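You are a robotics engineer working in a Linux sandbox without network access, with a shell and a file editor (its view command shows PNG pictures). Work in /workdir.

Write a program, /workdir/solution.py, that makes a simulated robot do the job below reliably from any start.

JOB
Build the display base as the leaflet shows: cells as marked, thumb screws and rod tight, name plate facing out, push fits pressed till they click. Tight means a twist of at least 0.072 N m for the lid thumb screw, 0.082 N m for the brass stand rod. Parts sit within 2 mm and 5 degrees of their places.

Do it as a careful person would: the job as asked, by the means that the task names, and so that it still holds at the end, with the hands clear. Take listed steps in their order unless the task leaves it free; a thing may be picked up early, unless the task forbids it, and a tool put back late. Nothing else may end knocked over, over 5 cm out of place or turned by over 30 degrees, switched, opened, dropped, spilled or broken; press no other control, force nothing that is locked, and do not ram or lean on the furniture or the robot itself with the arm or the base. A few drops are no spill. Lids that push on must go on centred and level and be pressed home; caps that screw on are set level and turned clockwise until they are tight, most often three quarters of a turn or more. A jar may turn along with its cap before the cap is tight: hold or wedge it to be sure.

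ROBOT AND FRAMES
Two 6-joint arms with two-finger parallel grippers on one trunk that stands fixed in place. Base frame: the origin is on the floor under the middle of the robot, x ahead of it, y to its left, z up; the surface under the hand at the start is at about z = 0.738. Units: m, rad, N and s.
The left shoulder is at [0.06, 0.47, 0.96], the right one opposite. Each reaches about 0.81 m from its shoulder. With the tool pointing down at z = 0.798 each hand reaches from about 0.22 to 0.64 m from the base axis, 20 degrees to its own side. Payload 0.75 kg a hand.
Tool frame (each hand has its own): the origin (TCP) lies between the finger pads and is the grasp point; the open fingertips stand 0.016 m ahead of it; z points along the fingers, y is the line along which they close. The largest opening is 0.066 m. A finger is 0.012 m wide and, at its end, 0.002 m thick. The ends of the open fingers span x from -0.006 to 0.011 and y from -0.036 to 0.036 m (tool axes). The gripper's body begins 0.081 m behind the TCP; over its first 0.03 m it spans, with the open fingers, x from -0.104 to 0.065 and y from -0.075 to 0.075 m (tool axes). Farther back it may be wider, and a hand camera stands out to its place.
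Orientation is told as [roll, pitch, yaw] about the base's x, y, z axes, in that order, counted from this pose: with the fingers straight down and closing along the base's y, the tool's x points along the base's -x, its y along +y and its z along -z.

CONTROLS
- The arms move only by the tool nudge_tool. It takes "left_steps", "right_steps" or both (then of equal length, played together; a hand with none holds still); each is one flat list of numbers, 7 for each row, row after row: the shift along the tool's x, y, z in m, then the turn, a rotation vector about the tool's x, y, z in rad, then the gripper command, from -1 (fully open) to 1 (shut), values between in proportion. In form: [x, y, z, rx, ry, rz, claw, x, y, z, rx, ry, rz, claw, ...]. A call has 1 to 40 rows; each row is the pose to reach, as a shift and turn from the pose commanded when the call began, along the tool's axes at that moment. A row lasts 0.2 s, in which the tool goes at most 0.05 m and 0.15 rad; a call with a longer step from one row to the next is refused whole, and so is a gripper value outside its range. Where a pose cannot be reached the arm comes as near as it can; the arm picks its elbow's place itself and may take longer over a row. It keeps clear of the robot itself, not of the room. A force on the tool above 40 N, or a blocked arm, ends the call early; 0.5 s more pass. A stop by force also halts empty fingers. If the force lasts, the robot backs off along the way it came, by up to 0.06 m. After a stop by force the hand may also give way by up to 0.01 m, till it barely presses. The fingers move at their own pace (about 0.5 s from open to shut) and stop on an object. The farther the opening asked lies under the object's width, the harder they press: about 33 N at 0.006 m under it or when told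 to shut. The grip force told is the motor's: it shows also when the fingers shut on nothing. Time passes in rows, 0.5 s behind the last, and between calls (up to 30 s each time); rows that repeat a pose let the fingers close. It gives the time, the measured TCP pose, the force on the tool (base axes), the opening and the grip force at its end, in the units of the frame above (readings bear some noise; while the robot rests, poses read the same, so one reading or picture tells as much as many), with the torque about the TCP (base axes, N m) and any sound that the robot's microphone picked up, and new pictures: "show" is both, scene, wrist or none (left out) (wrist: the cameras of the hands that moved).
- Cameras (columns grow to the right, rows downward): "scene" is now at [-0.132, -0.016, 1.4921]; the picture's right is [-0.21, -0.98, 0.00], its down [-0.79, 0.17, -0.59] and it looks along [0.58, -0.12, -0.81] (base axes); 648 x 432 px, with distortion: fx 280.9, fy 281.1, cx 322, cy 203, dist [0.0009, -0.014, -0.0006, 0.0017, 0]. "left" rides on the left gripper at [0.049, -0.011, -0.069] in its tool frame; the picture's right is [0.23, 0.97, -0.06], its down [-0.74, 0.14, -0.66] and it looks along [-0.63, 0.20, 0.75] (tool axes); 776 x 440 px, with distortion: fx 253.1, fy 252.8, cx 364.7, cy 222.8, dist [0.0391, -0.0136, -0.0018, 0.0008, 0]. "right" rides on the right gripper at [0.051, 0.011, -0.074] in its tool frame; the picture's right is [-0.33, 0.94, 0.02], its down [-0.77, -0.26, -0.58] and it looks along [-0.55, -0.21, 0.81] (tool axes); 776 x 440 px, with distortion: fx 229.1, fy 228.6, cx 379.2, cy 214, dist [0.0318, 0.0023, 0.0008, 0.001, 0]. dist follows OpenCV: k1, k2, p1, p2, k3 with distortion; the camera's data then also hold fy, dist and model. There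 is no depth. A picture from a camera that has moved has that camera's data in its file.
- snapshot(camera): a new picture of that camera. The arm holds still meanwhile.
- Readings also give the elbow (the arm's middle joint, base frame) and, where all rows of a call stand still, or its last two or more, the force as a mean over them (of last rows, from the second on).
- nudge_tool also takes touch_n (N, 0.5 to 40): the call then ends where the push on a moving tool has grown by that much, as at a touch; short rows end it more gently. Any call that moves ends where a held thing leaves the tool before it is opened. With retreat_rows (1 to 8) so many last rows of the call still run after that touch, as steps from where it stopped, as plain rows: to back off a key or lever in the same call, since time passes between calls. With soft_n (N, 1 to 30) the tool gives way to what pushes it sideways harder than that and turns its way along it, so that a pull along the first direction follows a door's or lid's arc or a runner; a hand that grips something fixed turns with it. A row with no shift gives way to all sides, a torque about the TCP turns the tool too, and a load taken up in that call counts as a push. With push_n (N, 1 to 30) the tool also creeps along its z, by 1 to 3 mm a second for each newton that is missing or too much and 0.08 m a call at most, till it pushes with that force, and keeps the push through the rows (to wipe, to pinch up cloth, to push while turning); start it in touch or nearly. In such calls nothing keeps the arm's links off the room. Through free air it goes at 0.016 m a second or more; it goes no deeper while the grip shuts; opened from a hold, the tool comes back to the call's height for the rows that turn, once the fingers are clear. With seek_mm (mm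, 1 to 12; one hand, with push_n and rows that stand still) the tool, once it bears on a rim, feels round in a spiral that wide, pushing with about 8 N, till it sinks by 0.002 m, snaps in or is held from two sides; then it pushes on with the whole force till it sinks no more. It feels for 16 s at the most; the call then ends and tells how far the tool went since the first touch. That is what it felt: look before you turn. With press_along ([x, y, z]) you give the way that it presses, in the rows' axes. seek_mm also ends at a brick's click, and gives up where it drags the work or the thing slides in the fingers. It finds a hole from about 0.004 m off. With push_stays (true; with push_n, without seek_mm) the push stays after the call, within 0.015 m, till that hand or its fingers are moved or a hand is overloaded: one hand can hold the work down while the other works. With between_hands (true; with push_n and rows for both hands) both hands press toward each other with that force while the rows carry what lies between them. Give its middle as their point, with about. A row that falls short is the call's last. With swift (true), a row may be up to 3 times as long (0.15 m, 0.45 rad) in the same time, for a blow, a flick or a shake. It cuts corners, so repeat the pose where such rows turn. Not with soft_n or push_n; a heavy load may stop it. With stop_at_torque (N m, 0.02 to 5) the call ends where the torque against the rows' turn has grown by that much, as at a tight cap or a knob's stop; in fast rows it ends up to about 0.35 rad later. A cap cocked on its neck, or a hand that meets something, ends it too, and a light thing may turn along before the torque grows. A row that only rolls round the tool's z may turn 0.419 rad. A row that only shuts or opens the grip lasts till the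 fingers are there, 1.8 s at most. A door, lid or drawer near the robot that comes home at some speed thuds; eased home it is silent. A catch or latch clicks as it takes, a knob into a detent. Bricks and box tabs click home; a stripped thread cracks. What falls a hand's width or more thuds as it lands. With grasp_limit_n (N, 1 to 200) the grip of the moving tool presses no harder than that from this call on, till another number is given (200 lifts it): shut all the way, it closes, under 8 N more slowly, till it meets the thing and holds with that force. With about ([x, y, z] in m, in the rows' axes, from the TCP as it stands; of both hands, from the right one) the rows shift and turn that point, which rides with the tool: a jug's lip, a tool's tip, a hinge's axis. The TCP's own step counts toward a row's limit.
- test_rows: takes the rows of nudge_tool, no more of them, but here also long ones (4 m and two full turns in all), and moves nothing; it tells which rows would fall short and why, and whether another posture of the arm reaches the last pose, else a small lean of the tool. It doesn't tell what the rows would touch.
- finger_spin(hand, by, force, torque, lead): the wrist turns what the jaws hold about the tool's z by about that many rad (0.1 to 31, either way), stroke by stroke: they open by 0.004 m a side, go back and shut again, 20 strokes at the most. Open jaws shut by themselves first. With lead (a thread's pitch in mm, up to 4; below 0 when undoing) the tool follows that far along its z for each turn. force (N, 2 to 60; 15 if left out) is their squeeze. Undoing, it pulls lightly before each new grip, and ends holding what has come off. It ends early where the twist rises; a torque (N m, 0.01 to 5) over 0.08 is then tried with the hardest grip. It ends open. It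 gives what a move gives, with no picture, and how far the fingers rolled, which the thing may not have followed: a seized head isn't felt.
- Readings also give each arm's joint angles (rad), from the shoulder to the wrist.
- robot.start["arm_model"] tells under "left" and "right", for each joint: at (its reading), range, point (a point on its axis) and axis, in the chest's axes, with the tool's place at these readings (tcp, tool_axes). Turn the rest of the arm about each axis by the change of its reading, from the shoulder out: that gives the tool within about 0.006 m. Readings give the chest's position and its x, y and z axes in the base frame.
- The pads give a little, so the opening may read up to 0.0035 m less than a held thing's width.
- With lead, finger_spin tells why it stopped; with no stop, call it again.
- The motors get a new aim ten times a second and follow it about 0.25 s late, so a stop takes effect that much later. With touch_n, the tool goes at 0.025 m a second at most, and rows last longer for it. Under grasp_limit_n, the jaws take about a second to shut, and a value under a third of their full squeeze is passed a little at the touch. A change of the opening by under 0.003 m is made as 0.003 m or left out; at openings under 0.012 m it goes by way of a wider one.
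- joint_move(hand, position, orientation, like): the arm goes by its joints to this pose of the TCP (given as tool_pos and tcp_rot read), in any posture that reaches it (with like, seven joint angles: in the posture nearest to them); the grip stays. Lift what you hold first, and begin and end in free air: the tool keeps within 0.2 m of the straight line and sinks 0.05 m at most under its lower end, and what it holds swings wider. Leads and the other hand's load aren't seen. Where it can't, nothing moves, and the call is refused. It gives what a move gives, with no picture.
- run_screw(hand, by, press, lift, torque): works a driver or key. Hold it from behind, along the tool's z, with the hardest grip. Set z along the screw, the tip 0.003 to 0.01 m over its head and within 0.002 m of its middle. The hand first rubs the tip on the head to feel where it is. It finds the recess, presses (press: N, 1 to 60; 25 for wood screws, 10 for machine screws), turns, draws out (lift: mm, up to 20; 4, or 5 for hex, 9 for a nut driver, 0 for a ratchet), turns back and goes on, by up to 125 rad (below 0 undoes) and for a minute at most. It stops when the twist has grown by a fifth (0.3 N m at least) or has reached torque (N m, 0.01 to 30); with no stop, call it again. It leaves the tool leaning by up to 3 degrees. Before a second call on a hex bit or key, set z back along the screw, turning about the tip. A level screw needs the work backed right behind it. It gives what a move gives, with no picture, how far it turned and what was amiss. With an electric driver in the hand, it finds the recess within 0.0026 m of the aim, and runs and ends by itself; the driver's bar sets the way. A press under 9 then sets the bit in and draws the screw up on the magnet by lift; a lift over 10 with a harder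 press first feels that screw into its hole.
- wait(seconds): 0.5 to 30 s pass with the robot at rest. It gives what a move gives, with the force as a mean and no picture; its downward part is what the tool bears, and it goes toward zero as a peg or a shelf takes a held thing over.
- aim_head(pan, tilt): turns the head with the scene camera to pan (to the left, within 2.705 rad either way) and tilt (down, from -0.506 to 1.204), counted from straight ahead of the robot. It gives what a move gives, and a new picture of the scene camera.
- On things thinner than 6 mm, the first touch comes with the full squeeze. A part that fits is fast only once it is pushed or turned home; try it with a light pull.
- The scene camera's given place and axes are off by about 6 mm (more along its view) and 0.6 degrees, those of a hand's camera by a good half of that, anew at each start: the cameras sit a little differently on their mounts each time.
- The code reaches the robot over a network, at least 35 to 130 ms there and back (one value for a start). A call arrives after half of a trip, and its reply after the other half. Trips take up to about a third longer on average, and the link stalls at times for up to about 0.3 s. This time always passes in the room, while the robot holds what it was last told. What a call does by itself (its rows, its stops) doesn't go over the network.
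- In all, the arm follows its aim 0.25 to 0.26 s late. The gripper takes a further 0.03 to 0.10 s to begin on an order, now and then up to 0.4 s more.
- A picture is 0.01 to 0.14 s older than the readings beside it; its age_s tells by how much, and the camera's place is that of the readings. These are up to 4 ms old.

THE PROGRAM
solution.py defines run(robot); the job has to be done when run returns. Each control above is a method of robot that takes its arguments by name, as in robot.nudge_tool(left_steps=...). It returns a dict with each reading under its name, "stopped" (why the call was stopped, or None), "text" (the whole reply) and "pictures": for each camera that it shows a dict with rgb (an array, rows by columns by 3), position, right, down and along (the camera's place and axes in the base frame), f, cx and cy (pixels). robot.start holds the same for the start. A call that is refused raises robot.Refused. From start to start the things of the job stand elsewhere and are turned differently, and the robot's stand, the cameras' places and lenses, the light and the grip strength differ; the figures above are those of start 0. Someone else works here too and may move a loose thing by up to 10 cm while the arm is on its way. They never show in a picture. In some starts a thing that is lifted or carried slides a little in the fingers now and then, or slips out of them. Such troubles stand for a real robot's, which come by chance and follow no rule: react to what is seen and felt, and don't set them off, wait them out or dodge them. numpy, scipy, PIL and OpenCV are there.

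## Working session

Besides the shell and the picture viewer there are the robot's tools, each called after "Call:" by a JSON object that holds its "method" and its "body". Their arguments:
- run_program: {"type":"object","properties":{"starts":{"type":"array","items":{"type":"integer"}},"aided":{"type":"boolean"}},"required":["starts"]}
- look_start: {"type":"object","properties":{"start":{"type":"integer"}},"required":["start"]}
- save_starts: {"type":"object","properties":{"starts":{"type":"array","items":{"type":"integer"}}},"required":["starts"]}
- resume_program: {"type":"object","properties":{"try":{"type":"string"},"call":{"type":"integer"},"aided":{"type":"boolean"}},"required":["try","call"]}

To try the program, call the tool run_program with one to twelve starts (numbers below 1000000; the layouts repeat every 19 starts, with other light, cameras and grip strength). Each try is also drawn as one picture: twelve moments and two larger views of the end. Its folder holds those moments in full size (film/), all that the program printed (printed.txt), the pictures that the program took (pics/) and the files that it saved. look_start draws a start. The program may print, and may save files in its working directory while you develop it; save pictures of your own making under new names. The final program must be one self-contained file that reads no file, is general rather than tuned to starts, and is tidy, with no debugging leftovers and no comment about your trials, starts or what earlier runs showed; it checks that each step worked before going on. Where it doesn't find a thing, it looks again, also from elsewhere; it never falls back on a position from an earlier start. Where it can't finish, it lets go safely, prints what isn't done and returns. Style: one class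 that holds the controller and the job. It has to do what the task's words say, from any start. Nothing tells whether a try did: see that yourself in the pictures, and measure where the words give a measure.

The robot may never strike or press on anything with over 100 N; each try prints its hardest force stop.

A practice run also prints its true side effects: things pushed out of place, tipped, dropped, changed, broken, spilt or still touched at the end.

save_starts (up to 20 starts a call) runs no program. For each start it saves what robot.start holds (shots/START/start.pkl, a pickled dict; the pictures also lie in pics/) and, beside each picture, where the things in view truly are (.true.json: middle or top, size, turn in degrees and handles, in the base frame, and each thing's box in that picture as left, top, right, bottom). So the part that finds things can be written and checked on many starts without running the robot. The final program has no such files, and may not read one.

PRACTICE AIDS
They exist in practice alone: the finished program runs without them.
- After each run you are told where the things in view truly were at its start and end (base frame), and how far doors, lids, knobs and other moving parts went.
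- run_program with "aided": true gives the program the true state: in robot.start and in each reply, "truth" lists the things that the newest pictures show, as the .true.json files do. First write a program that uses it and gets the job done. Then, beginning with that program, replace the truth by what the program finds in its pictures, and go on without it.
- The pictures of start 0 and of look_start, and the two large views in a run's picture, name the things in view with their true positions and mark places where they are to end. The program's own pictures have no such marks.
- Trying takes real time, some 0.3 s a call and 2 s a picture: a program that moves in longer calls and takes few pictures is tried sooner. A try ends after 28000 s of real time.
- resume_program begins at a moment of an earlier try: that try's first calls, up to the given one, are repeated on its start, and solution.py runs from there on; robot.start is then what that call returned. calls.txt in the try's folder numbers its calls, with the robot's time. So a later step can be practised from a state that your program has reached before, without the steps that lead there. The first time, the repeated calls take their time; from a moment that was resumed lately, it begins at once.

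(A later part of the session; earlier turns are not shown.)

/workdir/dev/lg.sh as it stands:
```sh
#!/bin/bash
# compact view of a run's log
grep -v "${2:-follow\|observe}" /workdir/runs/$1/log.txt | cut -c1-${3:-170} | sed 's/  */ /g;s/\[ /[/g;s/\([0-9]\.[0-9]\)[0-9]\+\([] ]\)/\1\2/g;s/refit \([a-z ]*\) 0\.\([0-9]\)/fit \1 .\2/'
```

```bash
cd /workdir; dev/lg.sh 020_start0 'observe mat\|follow\|start\|fit screw' 250 | sed 's/w 14.0//'
```

```text
TRIAL side [0.0 -0.0]
 [229] observe box 0.6 340 [-0.0 -0.0 0.1 ] [-0.1 0.3 0.2 ]
way [-0.8 0.5 0. ]
 >> [231] land [2.8 -1.4 12.4 -6.4 -10.1 -0.4]  F [-4.3 -6. 4.7 0.0 0. 0.1]
 >> [232] dragged [1.2 -0.2 12.1 -6.4 -10.0 -0.0]  F [-0.4 -0.9 5.5 -0.1 0.0 -0.1 ]
 >> [233] RESULT [-0.6 0.5 12. -0.0 -0.1 0.4] w 14.3 F [-0.6 -0.7 6.9 -0.0 0.0 -0.0]
t 33.36303424835205
TRIAL side [0.3 0.0]
 [235] observe box 0.6 338 [-0.1 0.1 -0.1] [-0.1 0.5 -0.0]
way [-0.8 0.5 0. ]
 >> [237] land [3. -1.5 12.3 -6.4 -10.3 0.0] w 14.3 F [-4.7 -4.9 6.6 0.0 0.1 -0.0]
 >> [238] dragged [0.9 -0.4 12.3 -6.6 -10.2 0.2] w 14.3 F [-2.1 -5.7 3.9 -0.1 -0.1 0.0]
 >> [239] RESULT [-1.2 0.4 11.8 -0.0 -0.0 0.5] w 14.3 F [-0.3 2.3 7.8 -0.1 0.0 -0.0]
t 68.67034244537354
TRIAL side [-0.2 0.1]
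 [241] observe box 0.6 337 [0.1 0.3 -0.2] [-0.1 0.5 0.1]
way [-0.8 0.5 0. ]
 >> [243] land [0.8 -0.3 12.3 -6.2 -9.8 0.1] w 14.3 F [-3.2 -2.5 3. -0.0 0.0 -0.1 ]
 >> [244] dragged [0.3 -0.3 12.2 -6.6 -9.6 -0.0] w 14.3 F [-0.9 -2.5 3.6 -0.1 0.0 -0.1]
 >> [245] RESULT [-1.0 0.4 11.9 -0.0 0.1 0.1] w 14.3 F [-0.2 0.2 5.7 -0.1 0. -0.1]
t 102.48402714729309
TRIAL side [0.6 0.4]
 [247] observe box 0.6 332 [-0.1 -0.2 0.4] [-0.2 0.3 0.1]
way [-0.8 0.5 0. ]
 >> [249] land [1.7 -0.1 12.1 -6.2 -9.8 0.2] w 14.3 F [-3.1 -4.3 3.3 -0.0 0.1 -0.1]
 >> [250] dragged [0.7 0.1 12.2 -6.6 -9.5 0.0] w 14.3 F [-0.1 -1.4 3.3 -0.0 0.0 -0.1]
 >> [251] RESULT [0.0 0.8 11.8 0.0 0.1 0.0] w 14.3 F [-0.5 0.8 6.3 -0.0 0.0 -0.1 ]
t 135.83505845069885
TRIAL radial [-0.3 -0.6]
 [253] observe box 0.6 331 [0.0 0.2 -0.4] [-0.2 0.5 0.1]
way [0.5 0.8 -0. ]
 >> [256] land [-1.5 -2.2 11.6 -10.2 6.7 -0.1] w 14.3 F [-3.3 -4.6 2. -0.1 -0.0 -0.0]
 >> [257] dragged [-4.2 -0.3 11.8 -10.0 7.0 0.8 ] w 14.3 F [0.3 -0.4 1.4 -0.1 0.1 -0.1]
 >> [258] RESULT [-4.8 0.5 12. 0.2 0.6 0.7 ] w 14.3 F [0.6 1.8 6.5 0.1 -0.0 0.0]
t 170.66693305969238
TRIAL radial [-0.3 0.0]
 [260] observe box 0.6 349 [-0.1 -0.0 0.0] [-0.3 0.4 0.0]
way [0.5 0.8 -0. ]
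 >> [263] land [-1.9 -3.2 11.6 -10.2 6.6 -0.0] w 14.3 F [-0.7 -0.4 3.6 -0.0 0.0 -0.0]
 >> [264] dragged [-5.9 -1.2 11.5 -10.2 7.2 0.9] w 14.3 F [-1.1 -0.6 1.7 -0.0 0.0 -0.0]
 >> [265] RESULT [-5.5 0.9 11.8 0.1 0.5 0.8] w 14.3 F [1.2 0.9 5. 0.0 -0.0 0.1]
t 201.27482056617737
TRIAL radial [-1.1 -0.1]
 [267] observe box 0.6 360 [-0.2 0.0 0.2] [1.0 -0.5 -0.8]
way [0.5 0.8 -0. ]
 >> [270] land [-1.8 -2.6 12.9 -10.0 6.2 0.1] w 14.3 F [-1.8 0.2 6.4 -0.0 0.1 -0.0]
 >> [271] dragged [-6.8 -0.3 12.8 -9.9 7.3 0.6] w 14.3 F [-0.4 -2.6 2.4 -0.1 0.0 -0.0]
 >> [272] RESULT [-7.3 1.4 12.9 0.2 0.5 0.8] w 14.3 F [1.6 1.6 6.8 0.0 0.0 0.0]
t 230.4974958896637
TRIAL seek [-0.6 -0.3]
 [274] observe box 0.7 362 [0.0 -0.1 -0.0] [1.4 -0.4 -0.9]
 >> [276] land [-0.5 -0.1 13.2 0.3 -0.3 -0.1] w 14.3 F [-7.2 -5.8 7.8 -0.0 0.1 0.0]
dir [-0.1 -0.0 -0.9]
 [277] TEXT the right tool went since the first touch: [-0.0026, -0.0001, -0.0]
 >> [277] RESULT [0.4 -2.5 11.4 1.3 -1.1 -3.0] w 14.3 F [2.3 -0.3 10.3 -0.1 0.0 -0.1 ]
t 313.0617573261261
TRIAL seek [-0.2 -0.1]
 [279] observe box 0.6 312 [0.3 -0.0 0.1] [0.3 0.6 -0.0]
 >> [282] land [-5.3 -5.5 12.8 0.1 -0.6 0.3] w 14.3 F [-1.2 -0.6 4.8 -0.0 -0.0 -0.0]
dir [-0.1 -0.0 -0.9]
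 [283] TEXT the right tool went since the first touch: [-0.0021, -0.0023, -0.0]
 >> [283] RESULT [-2.9 -8.0 6.6 0.5 -0.5 -1.4] w 14.3 F [0.9 -5.6 5.9 0.0 -0.0 0.1]
t 393.2257082462311
```

```bash
cd /workdir && ls runs/020_start0/pics | grep png | tr '\n' ' '; ls runs/019_start0/pics | grep png | tr '\n' ' '; python - <<'E'
import cv2,glob,numpy as np
f=sorted(glob.glob('runs/020_start0/pics/*right.png'));g=sorted(glob.glob('runs/019_start0/pics/*right.png'))
a=cv2.imread(f[-3])[::-1,::-1];b=cv2.imread(g[-6])[::-1,::-1]
G=lambda x:(255*(x/255)**.7).astype(np.uint8)
z=lambda x:cv2.resize(G(x[120:270,270:530]),(776,448),interpolation=cv2.INTER_CUBIC)
cv2.imwrite('tmp/a.png',np.vstack([np.hstack([a,b]),np.hstack([z(a),z(b)])]))
E
```

```text
271_right.png 273_right.png 279_right.png 286_right.png 292_right.png 298_right.png 306_right.png 313_right.png 321_right.png 327_right.png 270_right.png 272_right.png 276_right.png 278_right.png 285_right.png 287_right.png 289_right.png 
```

View /workdir/tmp/a.png

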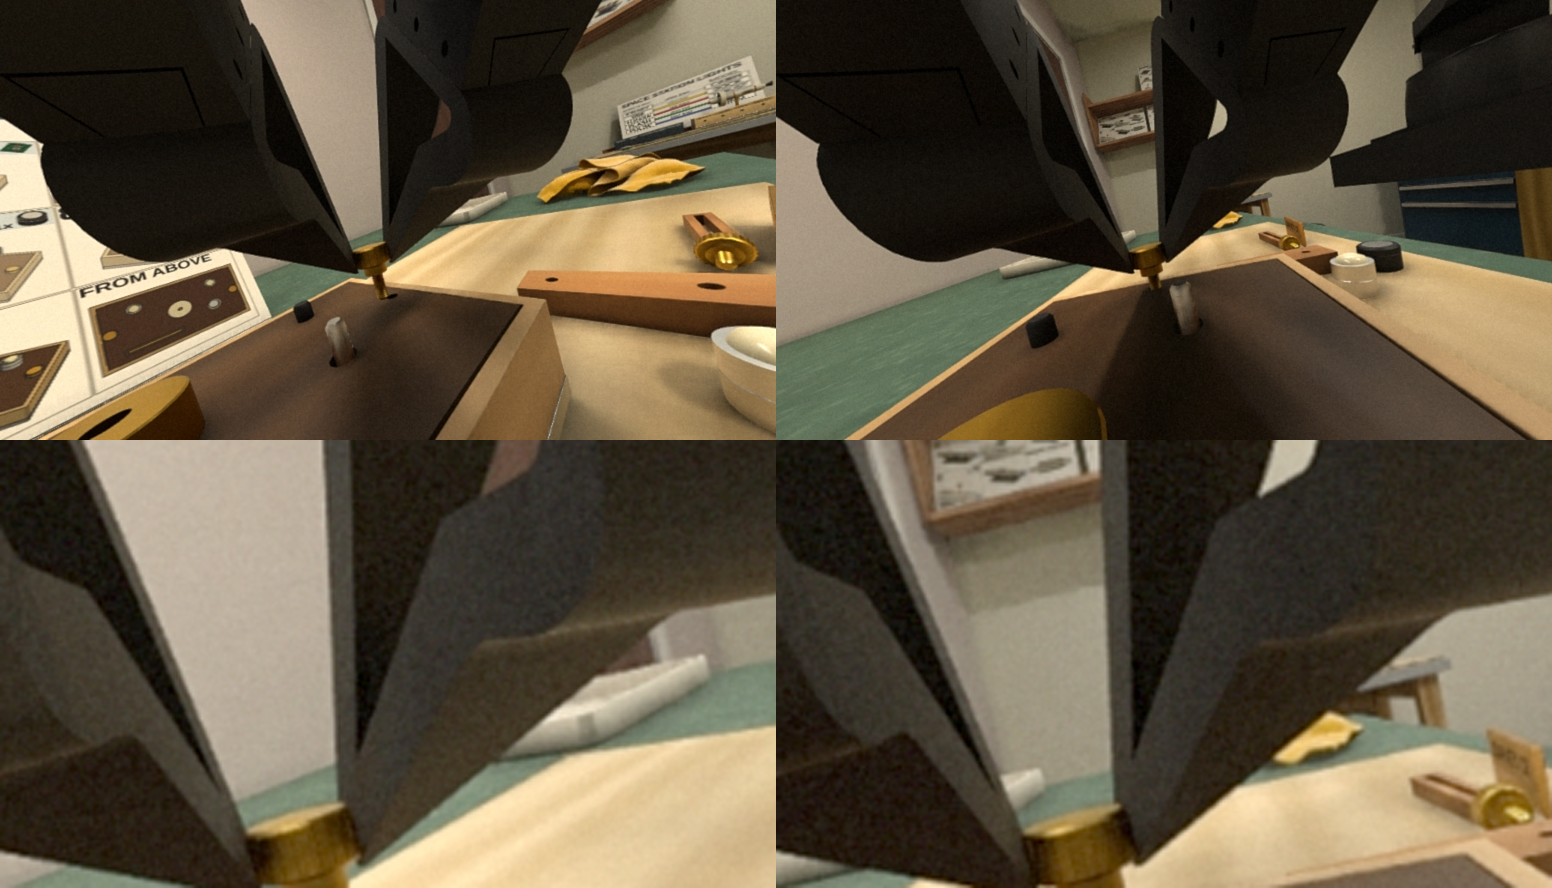

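```bash
cd /workdir && ls && wc -l src/*.py dev/*.py && cat src/a_geom.py src/b_solid.py
```

```text
__pycache__
dev
mont.py
pics
runs
shots
solution.py
src
start0
tmp
   153 src/a_geom.py
   168 src/b_solid.py
   149 src/c_models.py
   175 src/d_vision.py
   206 src/e_find.py
   215 src/m_motion.py
   181 src/n_look.py
   122 src/o_plan.py
    44 src/p_handle.py
    61 dev/core.py
    91 dev/data0.py
    57 dev/devrun.py
    22 dev/dv.py
     7 dev/ed.py
    40 dev/explore.py
    33 dev/hooks.py
    36 dev/kin.py
    33 dev/mock.py
    26 dev/off.py
   108 dev/proto.py
  1927 total
"""Builds the display base with two soft arms, guided by their hand cameras.

Every thing has a small solid model. Fitting its edges to a picture tells where the
hand truly is, where a loose part lies and how a held part sits in the fingers.
"""
import itertools
import math
from types import SimpleNamespace as Record

import cv2
import numpy as np
from scipy import ndimage
from scipy.spatial import ConvexHull
from scipy.spatial.transform import Rotation

MM = 0.001
DEG = math.pi / 180
UP = np.array([0.0, 0.0, 1.0])


# ---------------------------------------------------------------- poses

def rx(a):
    c, s = math.cos(a), math.sin(a)
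    return np.array([[1, 0, 0], [0, c, -s], [0, s, c]])


def ry(a):
    c, s = math.cos(a), math.sin(a)
    return np.array([[c, 0, s], [0, 1, 0], [-s, 0, c]])


def rz(a):
    c, s = math.cos(a), math.sin(a)
    return np.array([[c, -s, 0], [s, c, 0], [0, 0, 1]])


def turn(vector):
    return cv2.Rodrigues(np.array(vector, float))[0]


def turn_vector(R):
    return Rotation.from_matrix(R[:3, :3]).as_rotvec()


def norm(v):
    return np.linalg.norm(v, axis=-1)


def unit(v):
    return v / (norm(v)[..., None] + 1e-12)


def turn_onto(a, b):
    """The shortest turn that takes the unit vector a onto b."""
    axis = np.cross(a, b)
    return turn(unit(axis) * math.atan2(norm(axis), a @ b))


def wrap(angle):
    return (angle + math.pi) % (2 * math.pi) - math.pi


def pose(R=None, p=(0, 0, 0)):
    T = np.eye(4)
    T[:3, 3] = p
    if R is not None:
        T[:3, :3] = R[:3, :3]
    return T


def inv(T):
    return pose(T[:3, :3].T, -T[:3, :3].T @ T[:3, 3])


def apply(T, points):
    return np.asarray(points) @ T[:3, :3].T + T[:3, 3]


def shifted(T, shift):
    return pose(T, T[:3, 3] + shift)


def stepped(T, step):
    """T shifted, and turned about its own origin, both in the outer frame's axes."""
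    return pose(turn(step[3:6]) @ T[:3, :3], T[:3, 3] + step[:3])


def step_between(A, B):
    return np.r_[B[:3, 3] - A[:3, 3], turn_vector(B[:3, :3] @ A[:3, :3].T)]


# ---------------------------------------------------------------- arms

HANDS = ("left", "right")
POINTING_DOWN = np.diag([-1.0, 1.0, -1.0])
SHOULDER = {"left": np.array([0.06, 0.47, 0.96]), "right": np.array([0.06, -0.47, 0.96])}
UPPER_ARM = np.array([0.05955, 0.0, 0.3])
FOREARM = 0.3
WRIST_TO_TCP = 0.1998
JOINT_LOW = np.array([-3.0, -1.7, 0.42, -2.6, 0.2, -3.03])
JOINT_HIGH = np.array([3.0, 1.2, 2.9, 2.6, 2.15, 3.03])


def arm_frames(hand, q):
    """The tool's pose and the arm's Jacobian at the joint angles q."""
    waist = rz(q[0])
    upper = waist @ ry(q[1])
    fore = upper @ ry(q[2])
    rolled = fore @ rz(q[3])
    R = rolled @ ry(q[4]) @ rz(q[5])
    elbow = SHOULDER[hand] + upper @ UPPER_ARM
    wrist = elbow + FOREARM * fore[:, 2]
    tcp = wrist + WRIST_TO_TCP * R[:, 2]
    axes = np.array([UP, waist[:, 1], waist[:, 1], fore[:, 2], rolled[:, 1], R[:, 2]])
    points = np.array([SHOULDER[hand], SHOULDER[hand], elbow, wrist, wrist, wrist])
    return pose(R, tcp), np.c_[np.cross(axes, tcp - points), axes].T


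def forward(hand, q):
    return arm_frames(hand, q)[0]


def joints_for(hand, T):
    """The joint angles (elbow up) for a pose of the tool, or None beyond the arm's length."""
    x, y, z = T[:3, 3] - WRIST_TO_TCP * T[:3, 2] - SHOULDER[hand]
    upper, kink = math.hypot(*UPPER_ARM), math.atan2(UPPER_ARM[0], UPPER_ARM[2])
    cosine = (x * x + y * y + z * z - upper ** 2 - FOREARM ** 2) / (2 * upper * FOREARM)
    if abs(cosine) >= 1:
        return None
    bend, waist = math.acos(cosine), math.atan2(y, x)
    lean = math.atan2(math.hypot(x, y), z) - math.atan2(FOREARM * math.sin(bend), upper + FOREARM * cosine)
    W = (rz(waist) @ ry(lean + bend)).T @ T[:3, :3]
    return np.array([waist, lean - kink, bend + kink, math.atan2(W[1, 2], W[0, 2]),
                     math.acos(min(1.0, W[2, 2])), math.atan2(W[2, 1], -W[2, 0])])


def weight_torques(q):
    """About what the arm's own weight asks of each joint (N m)."""
    fore = q[1] + q[2]
    along, across = math.cos(q[4]), math.sin(q[4])
    hand = 0.47 * (math.sin(fore) * along + math.cos(fore) * math.cos(q[3]) * across)
    elbow = 3.73 * math.sin(fore) + hand
    return np.array([0, 6.14 * math.sin(q[1]) + 1.05 * math.cos(q[1]) + elbow, elbow,
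                     -0.47 * math.sin(fore) * math.sin(q[3]) * across,
                     0.47 * (math.sin(fore) * math.cos(q[3]) * along + math.cos(fore) * across), 0])


def read_pose(reply, hand):
    roll, pitch, yaw = reply[hand + "_tcp_rot"]
    return pose(rz(yaw) @ ry(pitch) @ rx(roll) @ POINTING_DOWN, reply[hand + "_tool_pos"])


# ---------------------------------------------------------------- solid models

# Rough colours beside the mat's, and by how much (in log) their brightness and their hue vary.
COLOURS = {
    "unknown": (120, 110, 95, 0.8, 0.3), "steel": (126, 120, 106, 0.5, 0.1), "chrome": (155, 135, 100, 0.2, 0.05),
    "mat": (215, 185, 135, 0.2, 0.035), "pine": (185, 150, 108, 0.33, 0.06), "beech": (180, 128, 82, 0.33, 0.06),
    "walnut": (108, 80, 60, 0.18, 0.05), "table": (94, 108, 88, 0.25, 0.05), "black": (40, 36, 31, 0.33, 0.08),
    "finger": (30, 29, 27, 0.3, 0.08), "holder": (62, 58, 54, 0.3, 0.1), "brass": (155, 108, 35, 0.45, 0.16),
    "copper": (172, 95, 36, 0.33, 0.16), "blue": (54, 68, 112, 0.23, 0.09), "green": (46, 97, 56, 0.16, 0.13),
    "red": (160, 50, 42, 0.3, 0.16), "white": (237, 233, 202, 0.13, 0.05), "grey": (222, 215, 194, 0.22, 0.055),
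}
STUFF = {name: number for number, name in enumerate(COLOURS)}
TINTS = np.log(np.array(list(COLOURS.values()))[:, :3] + 12)
VARIETY = np.array(list(COLOURS.values()))[:, [3, 4, 4]] * (1, 0.85, 1.2)
CUBE_FACES = ((0, 1, 3, 2), (4, 5, 7, 6), (0, 1, 5, 4), (2, 3, 7, 6), (0, 2, 6, 4), (1, 3, 7, 5))
CUBE_EDGES = [(a, a | bit) for a in range(8) for bit in (1, 2, 4) if not a & bit]


def block(stuff, xs, ys, zs, sharp=True):
    """A cuboid between the given bounds (mm). Only sharp shapes lend their edges to a fit."""
    return Record(stuff=stuff, sharp=sharp, drum=None,
                  corners=np.array(list(itertools.product(sorted(xs), sorted(ys), sorted(zs))), float))


def drum(stuff, x, y, radius, zs, sharp=True):
    """An upright cylinder (mm)."""
    shape = block(stuff, span(x, 2 * radius), span(y, 2 * radius), zs, sharp)
    shape.drum = (x, y, radius, *zs)
    return shape


def span(middle, size):
    return middle - size / 2, middle + size / 2


def paint(z, layer=1):
    """The bounds of a mark on a face at the height z."""
    return z, z + 0.02 * layer


def wire_frame(shape):
    """Points along the edges of a shape (mm), a few mm apart."""
    if shape.drum:
        x, y, radius, low, high = shape.drum
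        angle = np.linspace(0, 2 * math.pi, int(2 * radius) + 3, endpoint=False)
        return np.concatenate([np.c_[x + radius * np.cos(angle), y + radius * np.sin(angle), np.full(len(angle), z)]
                               for z in np.linspace(low, high, int((high - low) / 5) + 2)])
    return np.concatenate([np.linspace(a, b, int(norm(a - b) / 3) + 2 if norm(a - b) < 250 else 2)
                           for a, b in shape.corners[np.array(CUBE_EDGES)]])


def solid(shapes, scale):
    """Turns shapes into arrays (m) for casting rays, drawing edges and measuring gaps."""
    shapes = sorted(shapes, key=lambda shape: shape.drum is not None)
    corners = np.array([shape.corners for shape in shapes]) * scale * MM
    middles = corners.mean(1)
    blocks = sum(shape.drum is None for shape in shapes)
    quads = corners[:blocks][:, np.array(CUBE_FACES)]
    normals = unit(np.cross(quads[:, :, 2] - quads[:, :, 0], quads[:, :, 3] - quads[:, :, 1]) * 1e6)
    normals *= np.sign(((quads.mean(2) - middles[:blocks, None]) * normals).sum(-1))[..., None]
    sharp = np.array([shape.sharp for shape in shapes])
    owners = np.flatnonzero(sharp[:blocks])
    lines = corners[owners][:, np.array(CUBE_EDGES)].reshape(-1, 2, 3)
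    owners = np.repeat(owners, len(CUBE_EDGES))
    flat = np.ptp(corners[:, :, 2], axis=1) < 0.2 * MM
    drawn = ~flat[owners] | (lines[:, :, 2].min(1) > middles[owners, 2])
    frame = np.concatenate([wire_frame(shape) for shape, mark in zip(shapes, flat) if not mark]) * scale * MM
    low, high = corners.min((0, 1)), corners.max((0, 1))
    return Record(stuff=np.array([STUFF[shape.stuff] for shape in shapes]), sharp=sharp, flat=flat, blocks=blocks,
                  unit=scale * MM, frame=frame, low=low, high=high, middle=(low + high) / 2,
                  corners=corners, middles=middles, radii=norm(corners - middles[:, None]).max(1),
                  normals=normals, offsets=(quads.mean(2) * normals).sum(-1), lines=lines[drawn], owners=owners[drawn],
                  drums=np.array([shape.drum for shape in shapes[blocks:]]).reshape(-1, 5) * scale * MM)


def distances(model, points):
    """About how far points (in the model's frame) lie outside of it."""
    depth = (points @ model.normals.reshape(-1, 3).T).reshape(len(points), model.blocks, 6) - model.offsets
    x, y, radius, low, high = model.drums.T
    round_ones = np.maximum(np.hypot(points[:, :1] - x, points[:, 1:2] - y) - radius,
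                            np.maximum(low - points[:, 2:], points[:, 2:] - high))
    return np.c_[depth.max(2), round_ones].min(1)


def gap_between(movers, things, limit):
    """The least distance, up to limit, between two lists of (model, pose) pairs."""
    gap = limit
    for (mover, A), (model, B) in itertools.product(movers, things):
        T = inv(B) @ A
        tips = apply(T, mover.frame if len(mover.drums) else mover.corners.reshape(-1, 3))
        if (tips.min(0) > model.high + gap).any() or (tips.max(0) < model.low - gap).any():
            continue
        for body, points in ((model, tips), (mover, apply(inv(T), model.frame))):
            points = points[((points > body.low - gap) & (points < body.high + gap)).all(1)]
            gap = distances(body, points).min(initial=gap)
    return gap


def cast_one(model, origin, rays):
    """Where rays from one point enter the shapes of a model: ray, distance, shape and face of each hit."""
    to_middle = model.middles - origin
    along = rays @ to_middle.T
    ray, shape = np.nonzero(((to_middle ** 2).sum(1) - along ** 2 < model.radii ** 2) & (along > -model.radii))
    enter, leave, face = np.zeros(len(ray)), np.zeros(len(ray)), np.zeros(len(ray), int)
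    boxy = shape < model.blocks
    if boxy.any():
        slope = np.einsum("nfk,nk->nf", model.normals[shape[boxy]], rays[ray[boxy]]) + 1e-15
        reach = (model.offsets - model.normals @ origin)[shape[boxy]] / slope
        entering = np.where(slope < 0, reach, -np.inf)
        enter[boxy], face[boxy] = entering.max(1), entering.argmax(1)
        leave[boxy] = np.where(slope > 0, reach, np.inf).min(1)
    if not boxy.all():
        drums, d = model.drums[shape[~boxy] - model.blocks], rays[ray[~boxy]] + 1e-15
        off = origin[:2] - drums[:, :2]
        a, b = (d[:, :2] ** 2).sum(1), (d[:, :2] * off).sum(1)
        square = b * b - a * ((off ** 2).sum(1) - drums[:, 2] ** 2)
        root = np.sign(square) * np.sqrt(abs(square))
        ends = (drums[:, 3:] - origin[2]) / d[:, 2:]
        enter[~boxy] = np.maximum((-b - root) / a, ends.min(1))
        leave[~boxy] = np.minimum((-b + root) / a, ends.max(1))
        face[~boxy] = np.where((-b - root) / a > ends.min(1), 6, 4 + ends.argmin(1))
    hit = (enter < leave) & (enter > 0)
    return ray[hit], enter[hit], shape[hit], face[hit]


def cast(things, origin, rays):
    """The nearest hit of each ray among (model, pose) pairs: distance, stuff, face, thing and shape."""
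    depth = np.full(len(rays), 9.0)
    (stuff, face), (thing, piece) = np.zeros((2, len(rays)), int), np.full((2, len(rays)), -1)
    for number, (model, T) in enumerate(things):
        ray, far, shape, side = cast_one(model, apply(inv(T), origin), rays @ T[:3, :3])
        order = np.argsort(-far)
        order = order[far[order] < depth[ray[order]]]
        ray, shape = ray[order], shape[order]
        depth[ray], stuff[ray], face[ray], thing[ray], piece[ray] = far[order], model.stuff[shape], side[order], number, shape
    return depth, stuff, face, thing, piece


def outline(model, eye, pitch):
    """Points on a model's edges as seen from eye, about pitch (rad) apart, with their tangents and shapes."""
    lines, owners = [model.lines], [model.owners]
    points, tangents, shapes = [], [], []
    for shape, (x, y, radius, low, high) in enumerate(model.drums, model.blocks):
        if not model.sharp[shape]:
            continue
        count = int(np.clip(2 * math.pi * radius / (pitch * norm(model.middles[shape] - eye)), 6, 80))
        angle = np.arange(count) * 2 * math.pi / count
        out = np.c_[np.cos(angle), np.sin(angle), np.zeros(count)]
        for z in (high,) if model.flat[shape] else (low, high):
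            points.append(radius * out + (x, y, z))
            tangents.append(out[:, [1, 0, 2]] * (-1, 1, 0))
            shapes.append(np.full(count, shape))
        away = math.hypot(eye[0] - x, eye[1] - y)
        if away > radius and not model.flat[shape]:
            for side in (-1, 1):
                a = math.atan2(eye[1] - y, eye[0] - x) + side * math.acos(radius / away)
                lines.append([[(x + radius * math.cos(a), y + radius * math.sin(a), z) for z in (low, high)]])
                owners.append([shape])
    lines, owners = np.concatenate(lines), np.concatenate(owners)
    ways = lines[:, 1] - lines[:, 0]
    seen = norm(unit(lines[:, 1] - eye) - unit(lines[:, 0] - eye))
    counts = np.minimum(np.round(seen / pitch), 60).astype(int)
    line = np.repeat(np.arange(len(lines)), counts)
    part = (np.arange(len(line)) - (np.cumsum(counts) - counts)[line] + 0.5) / counts[line]
    points.append(lines[line, 0] + part[:, None] * ways[line])
    return np.concatenate(points), np.concatenate(tangents + [unit(ways)[line]]), np.concatenate(shapes + [owners[line]])
```

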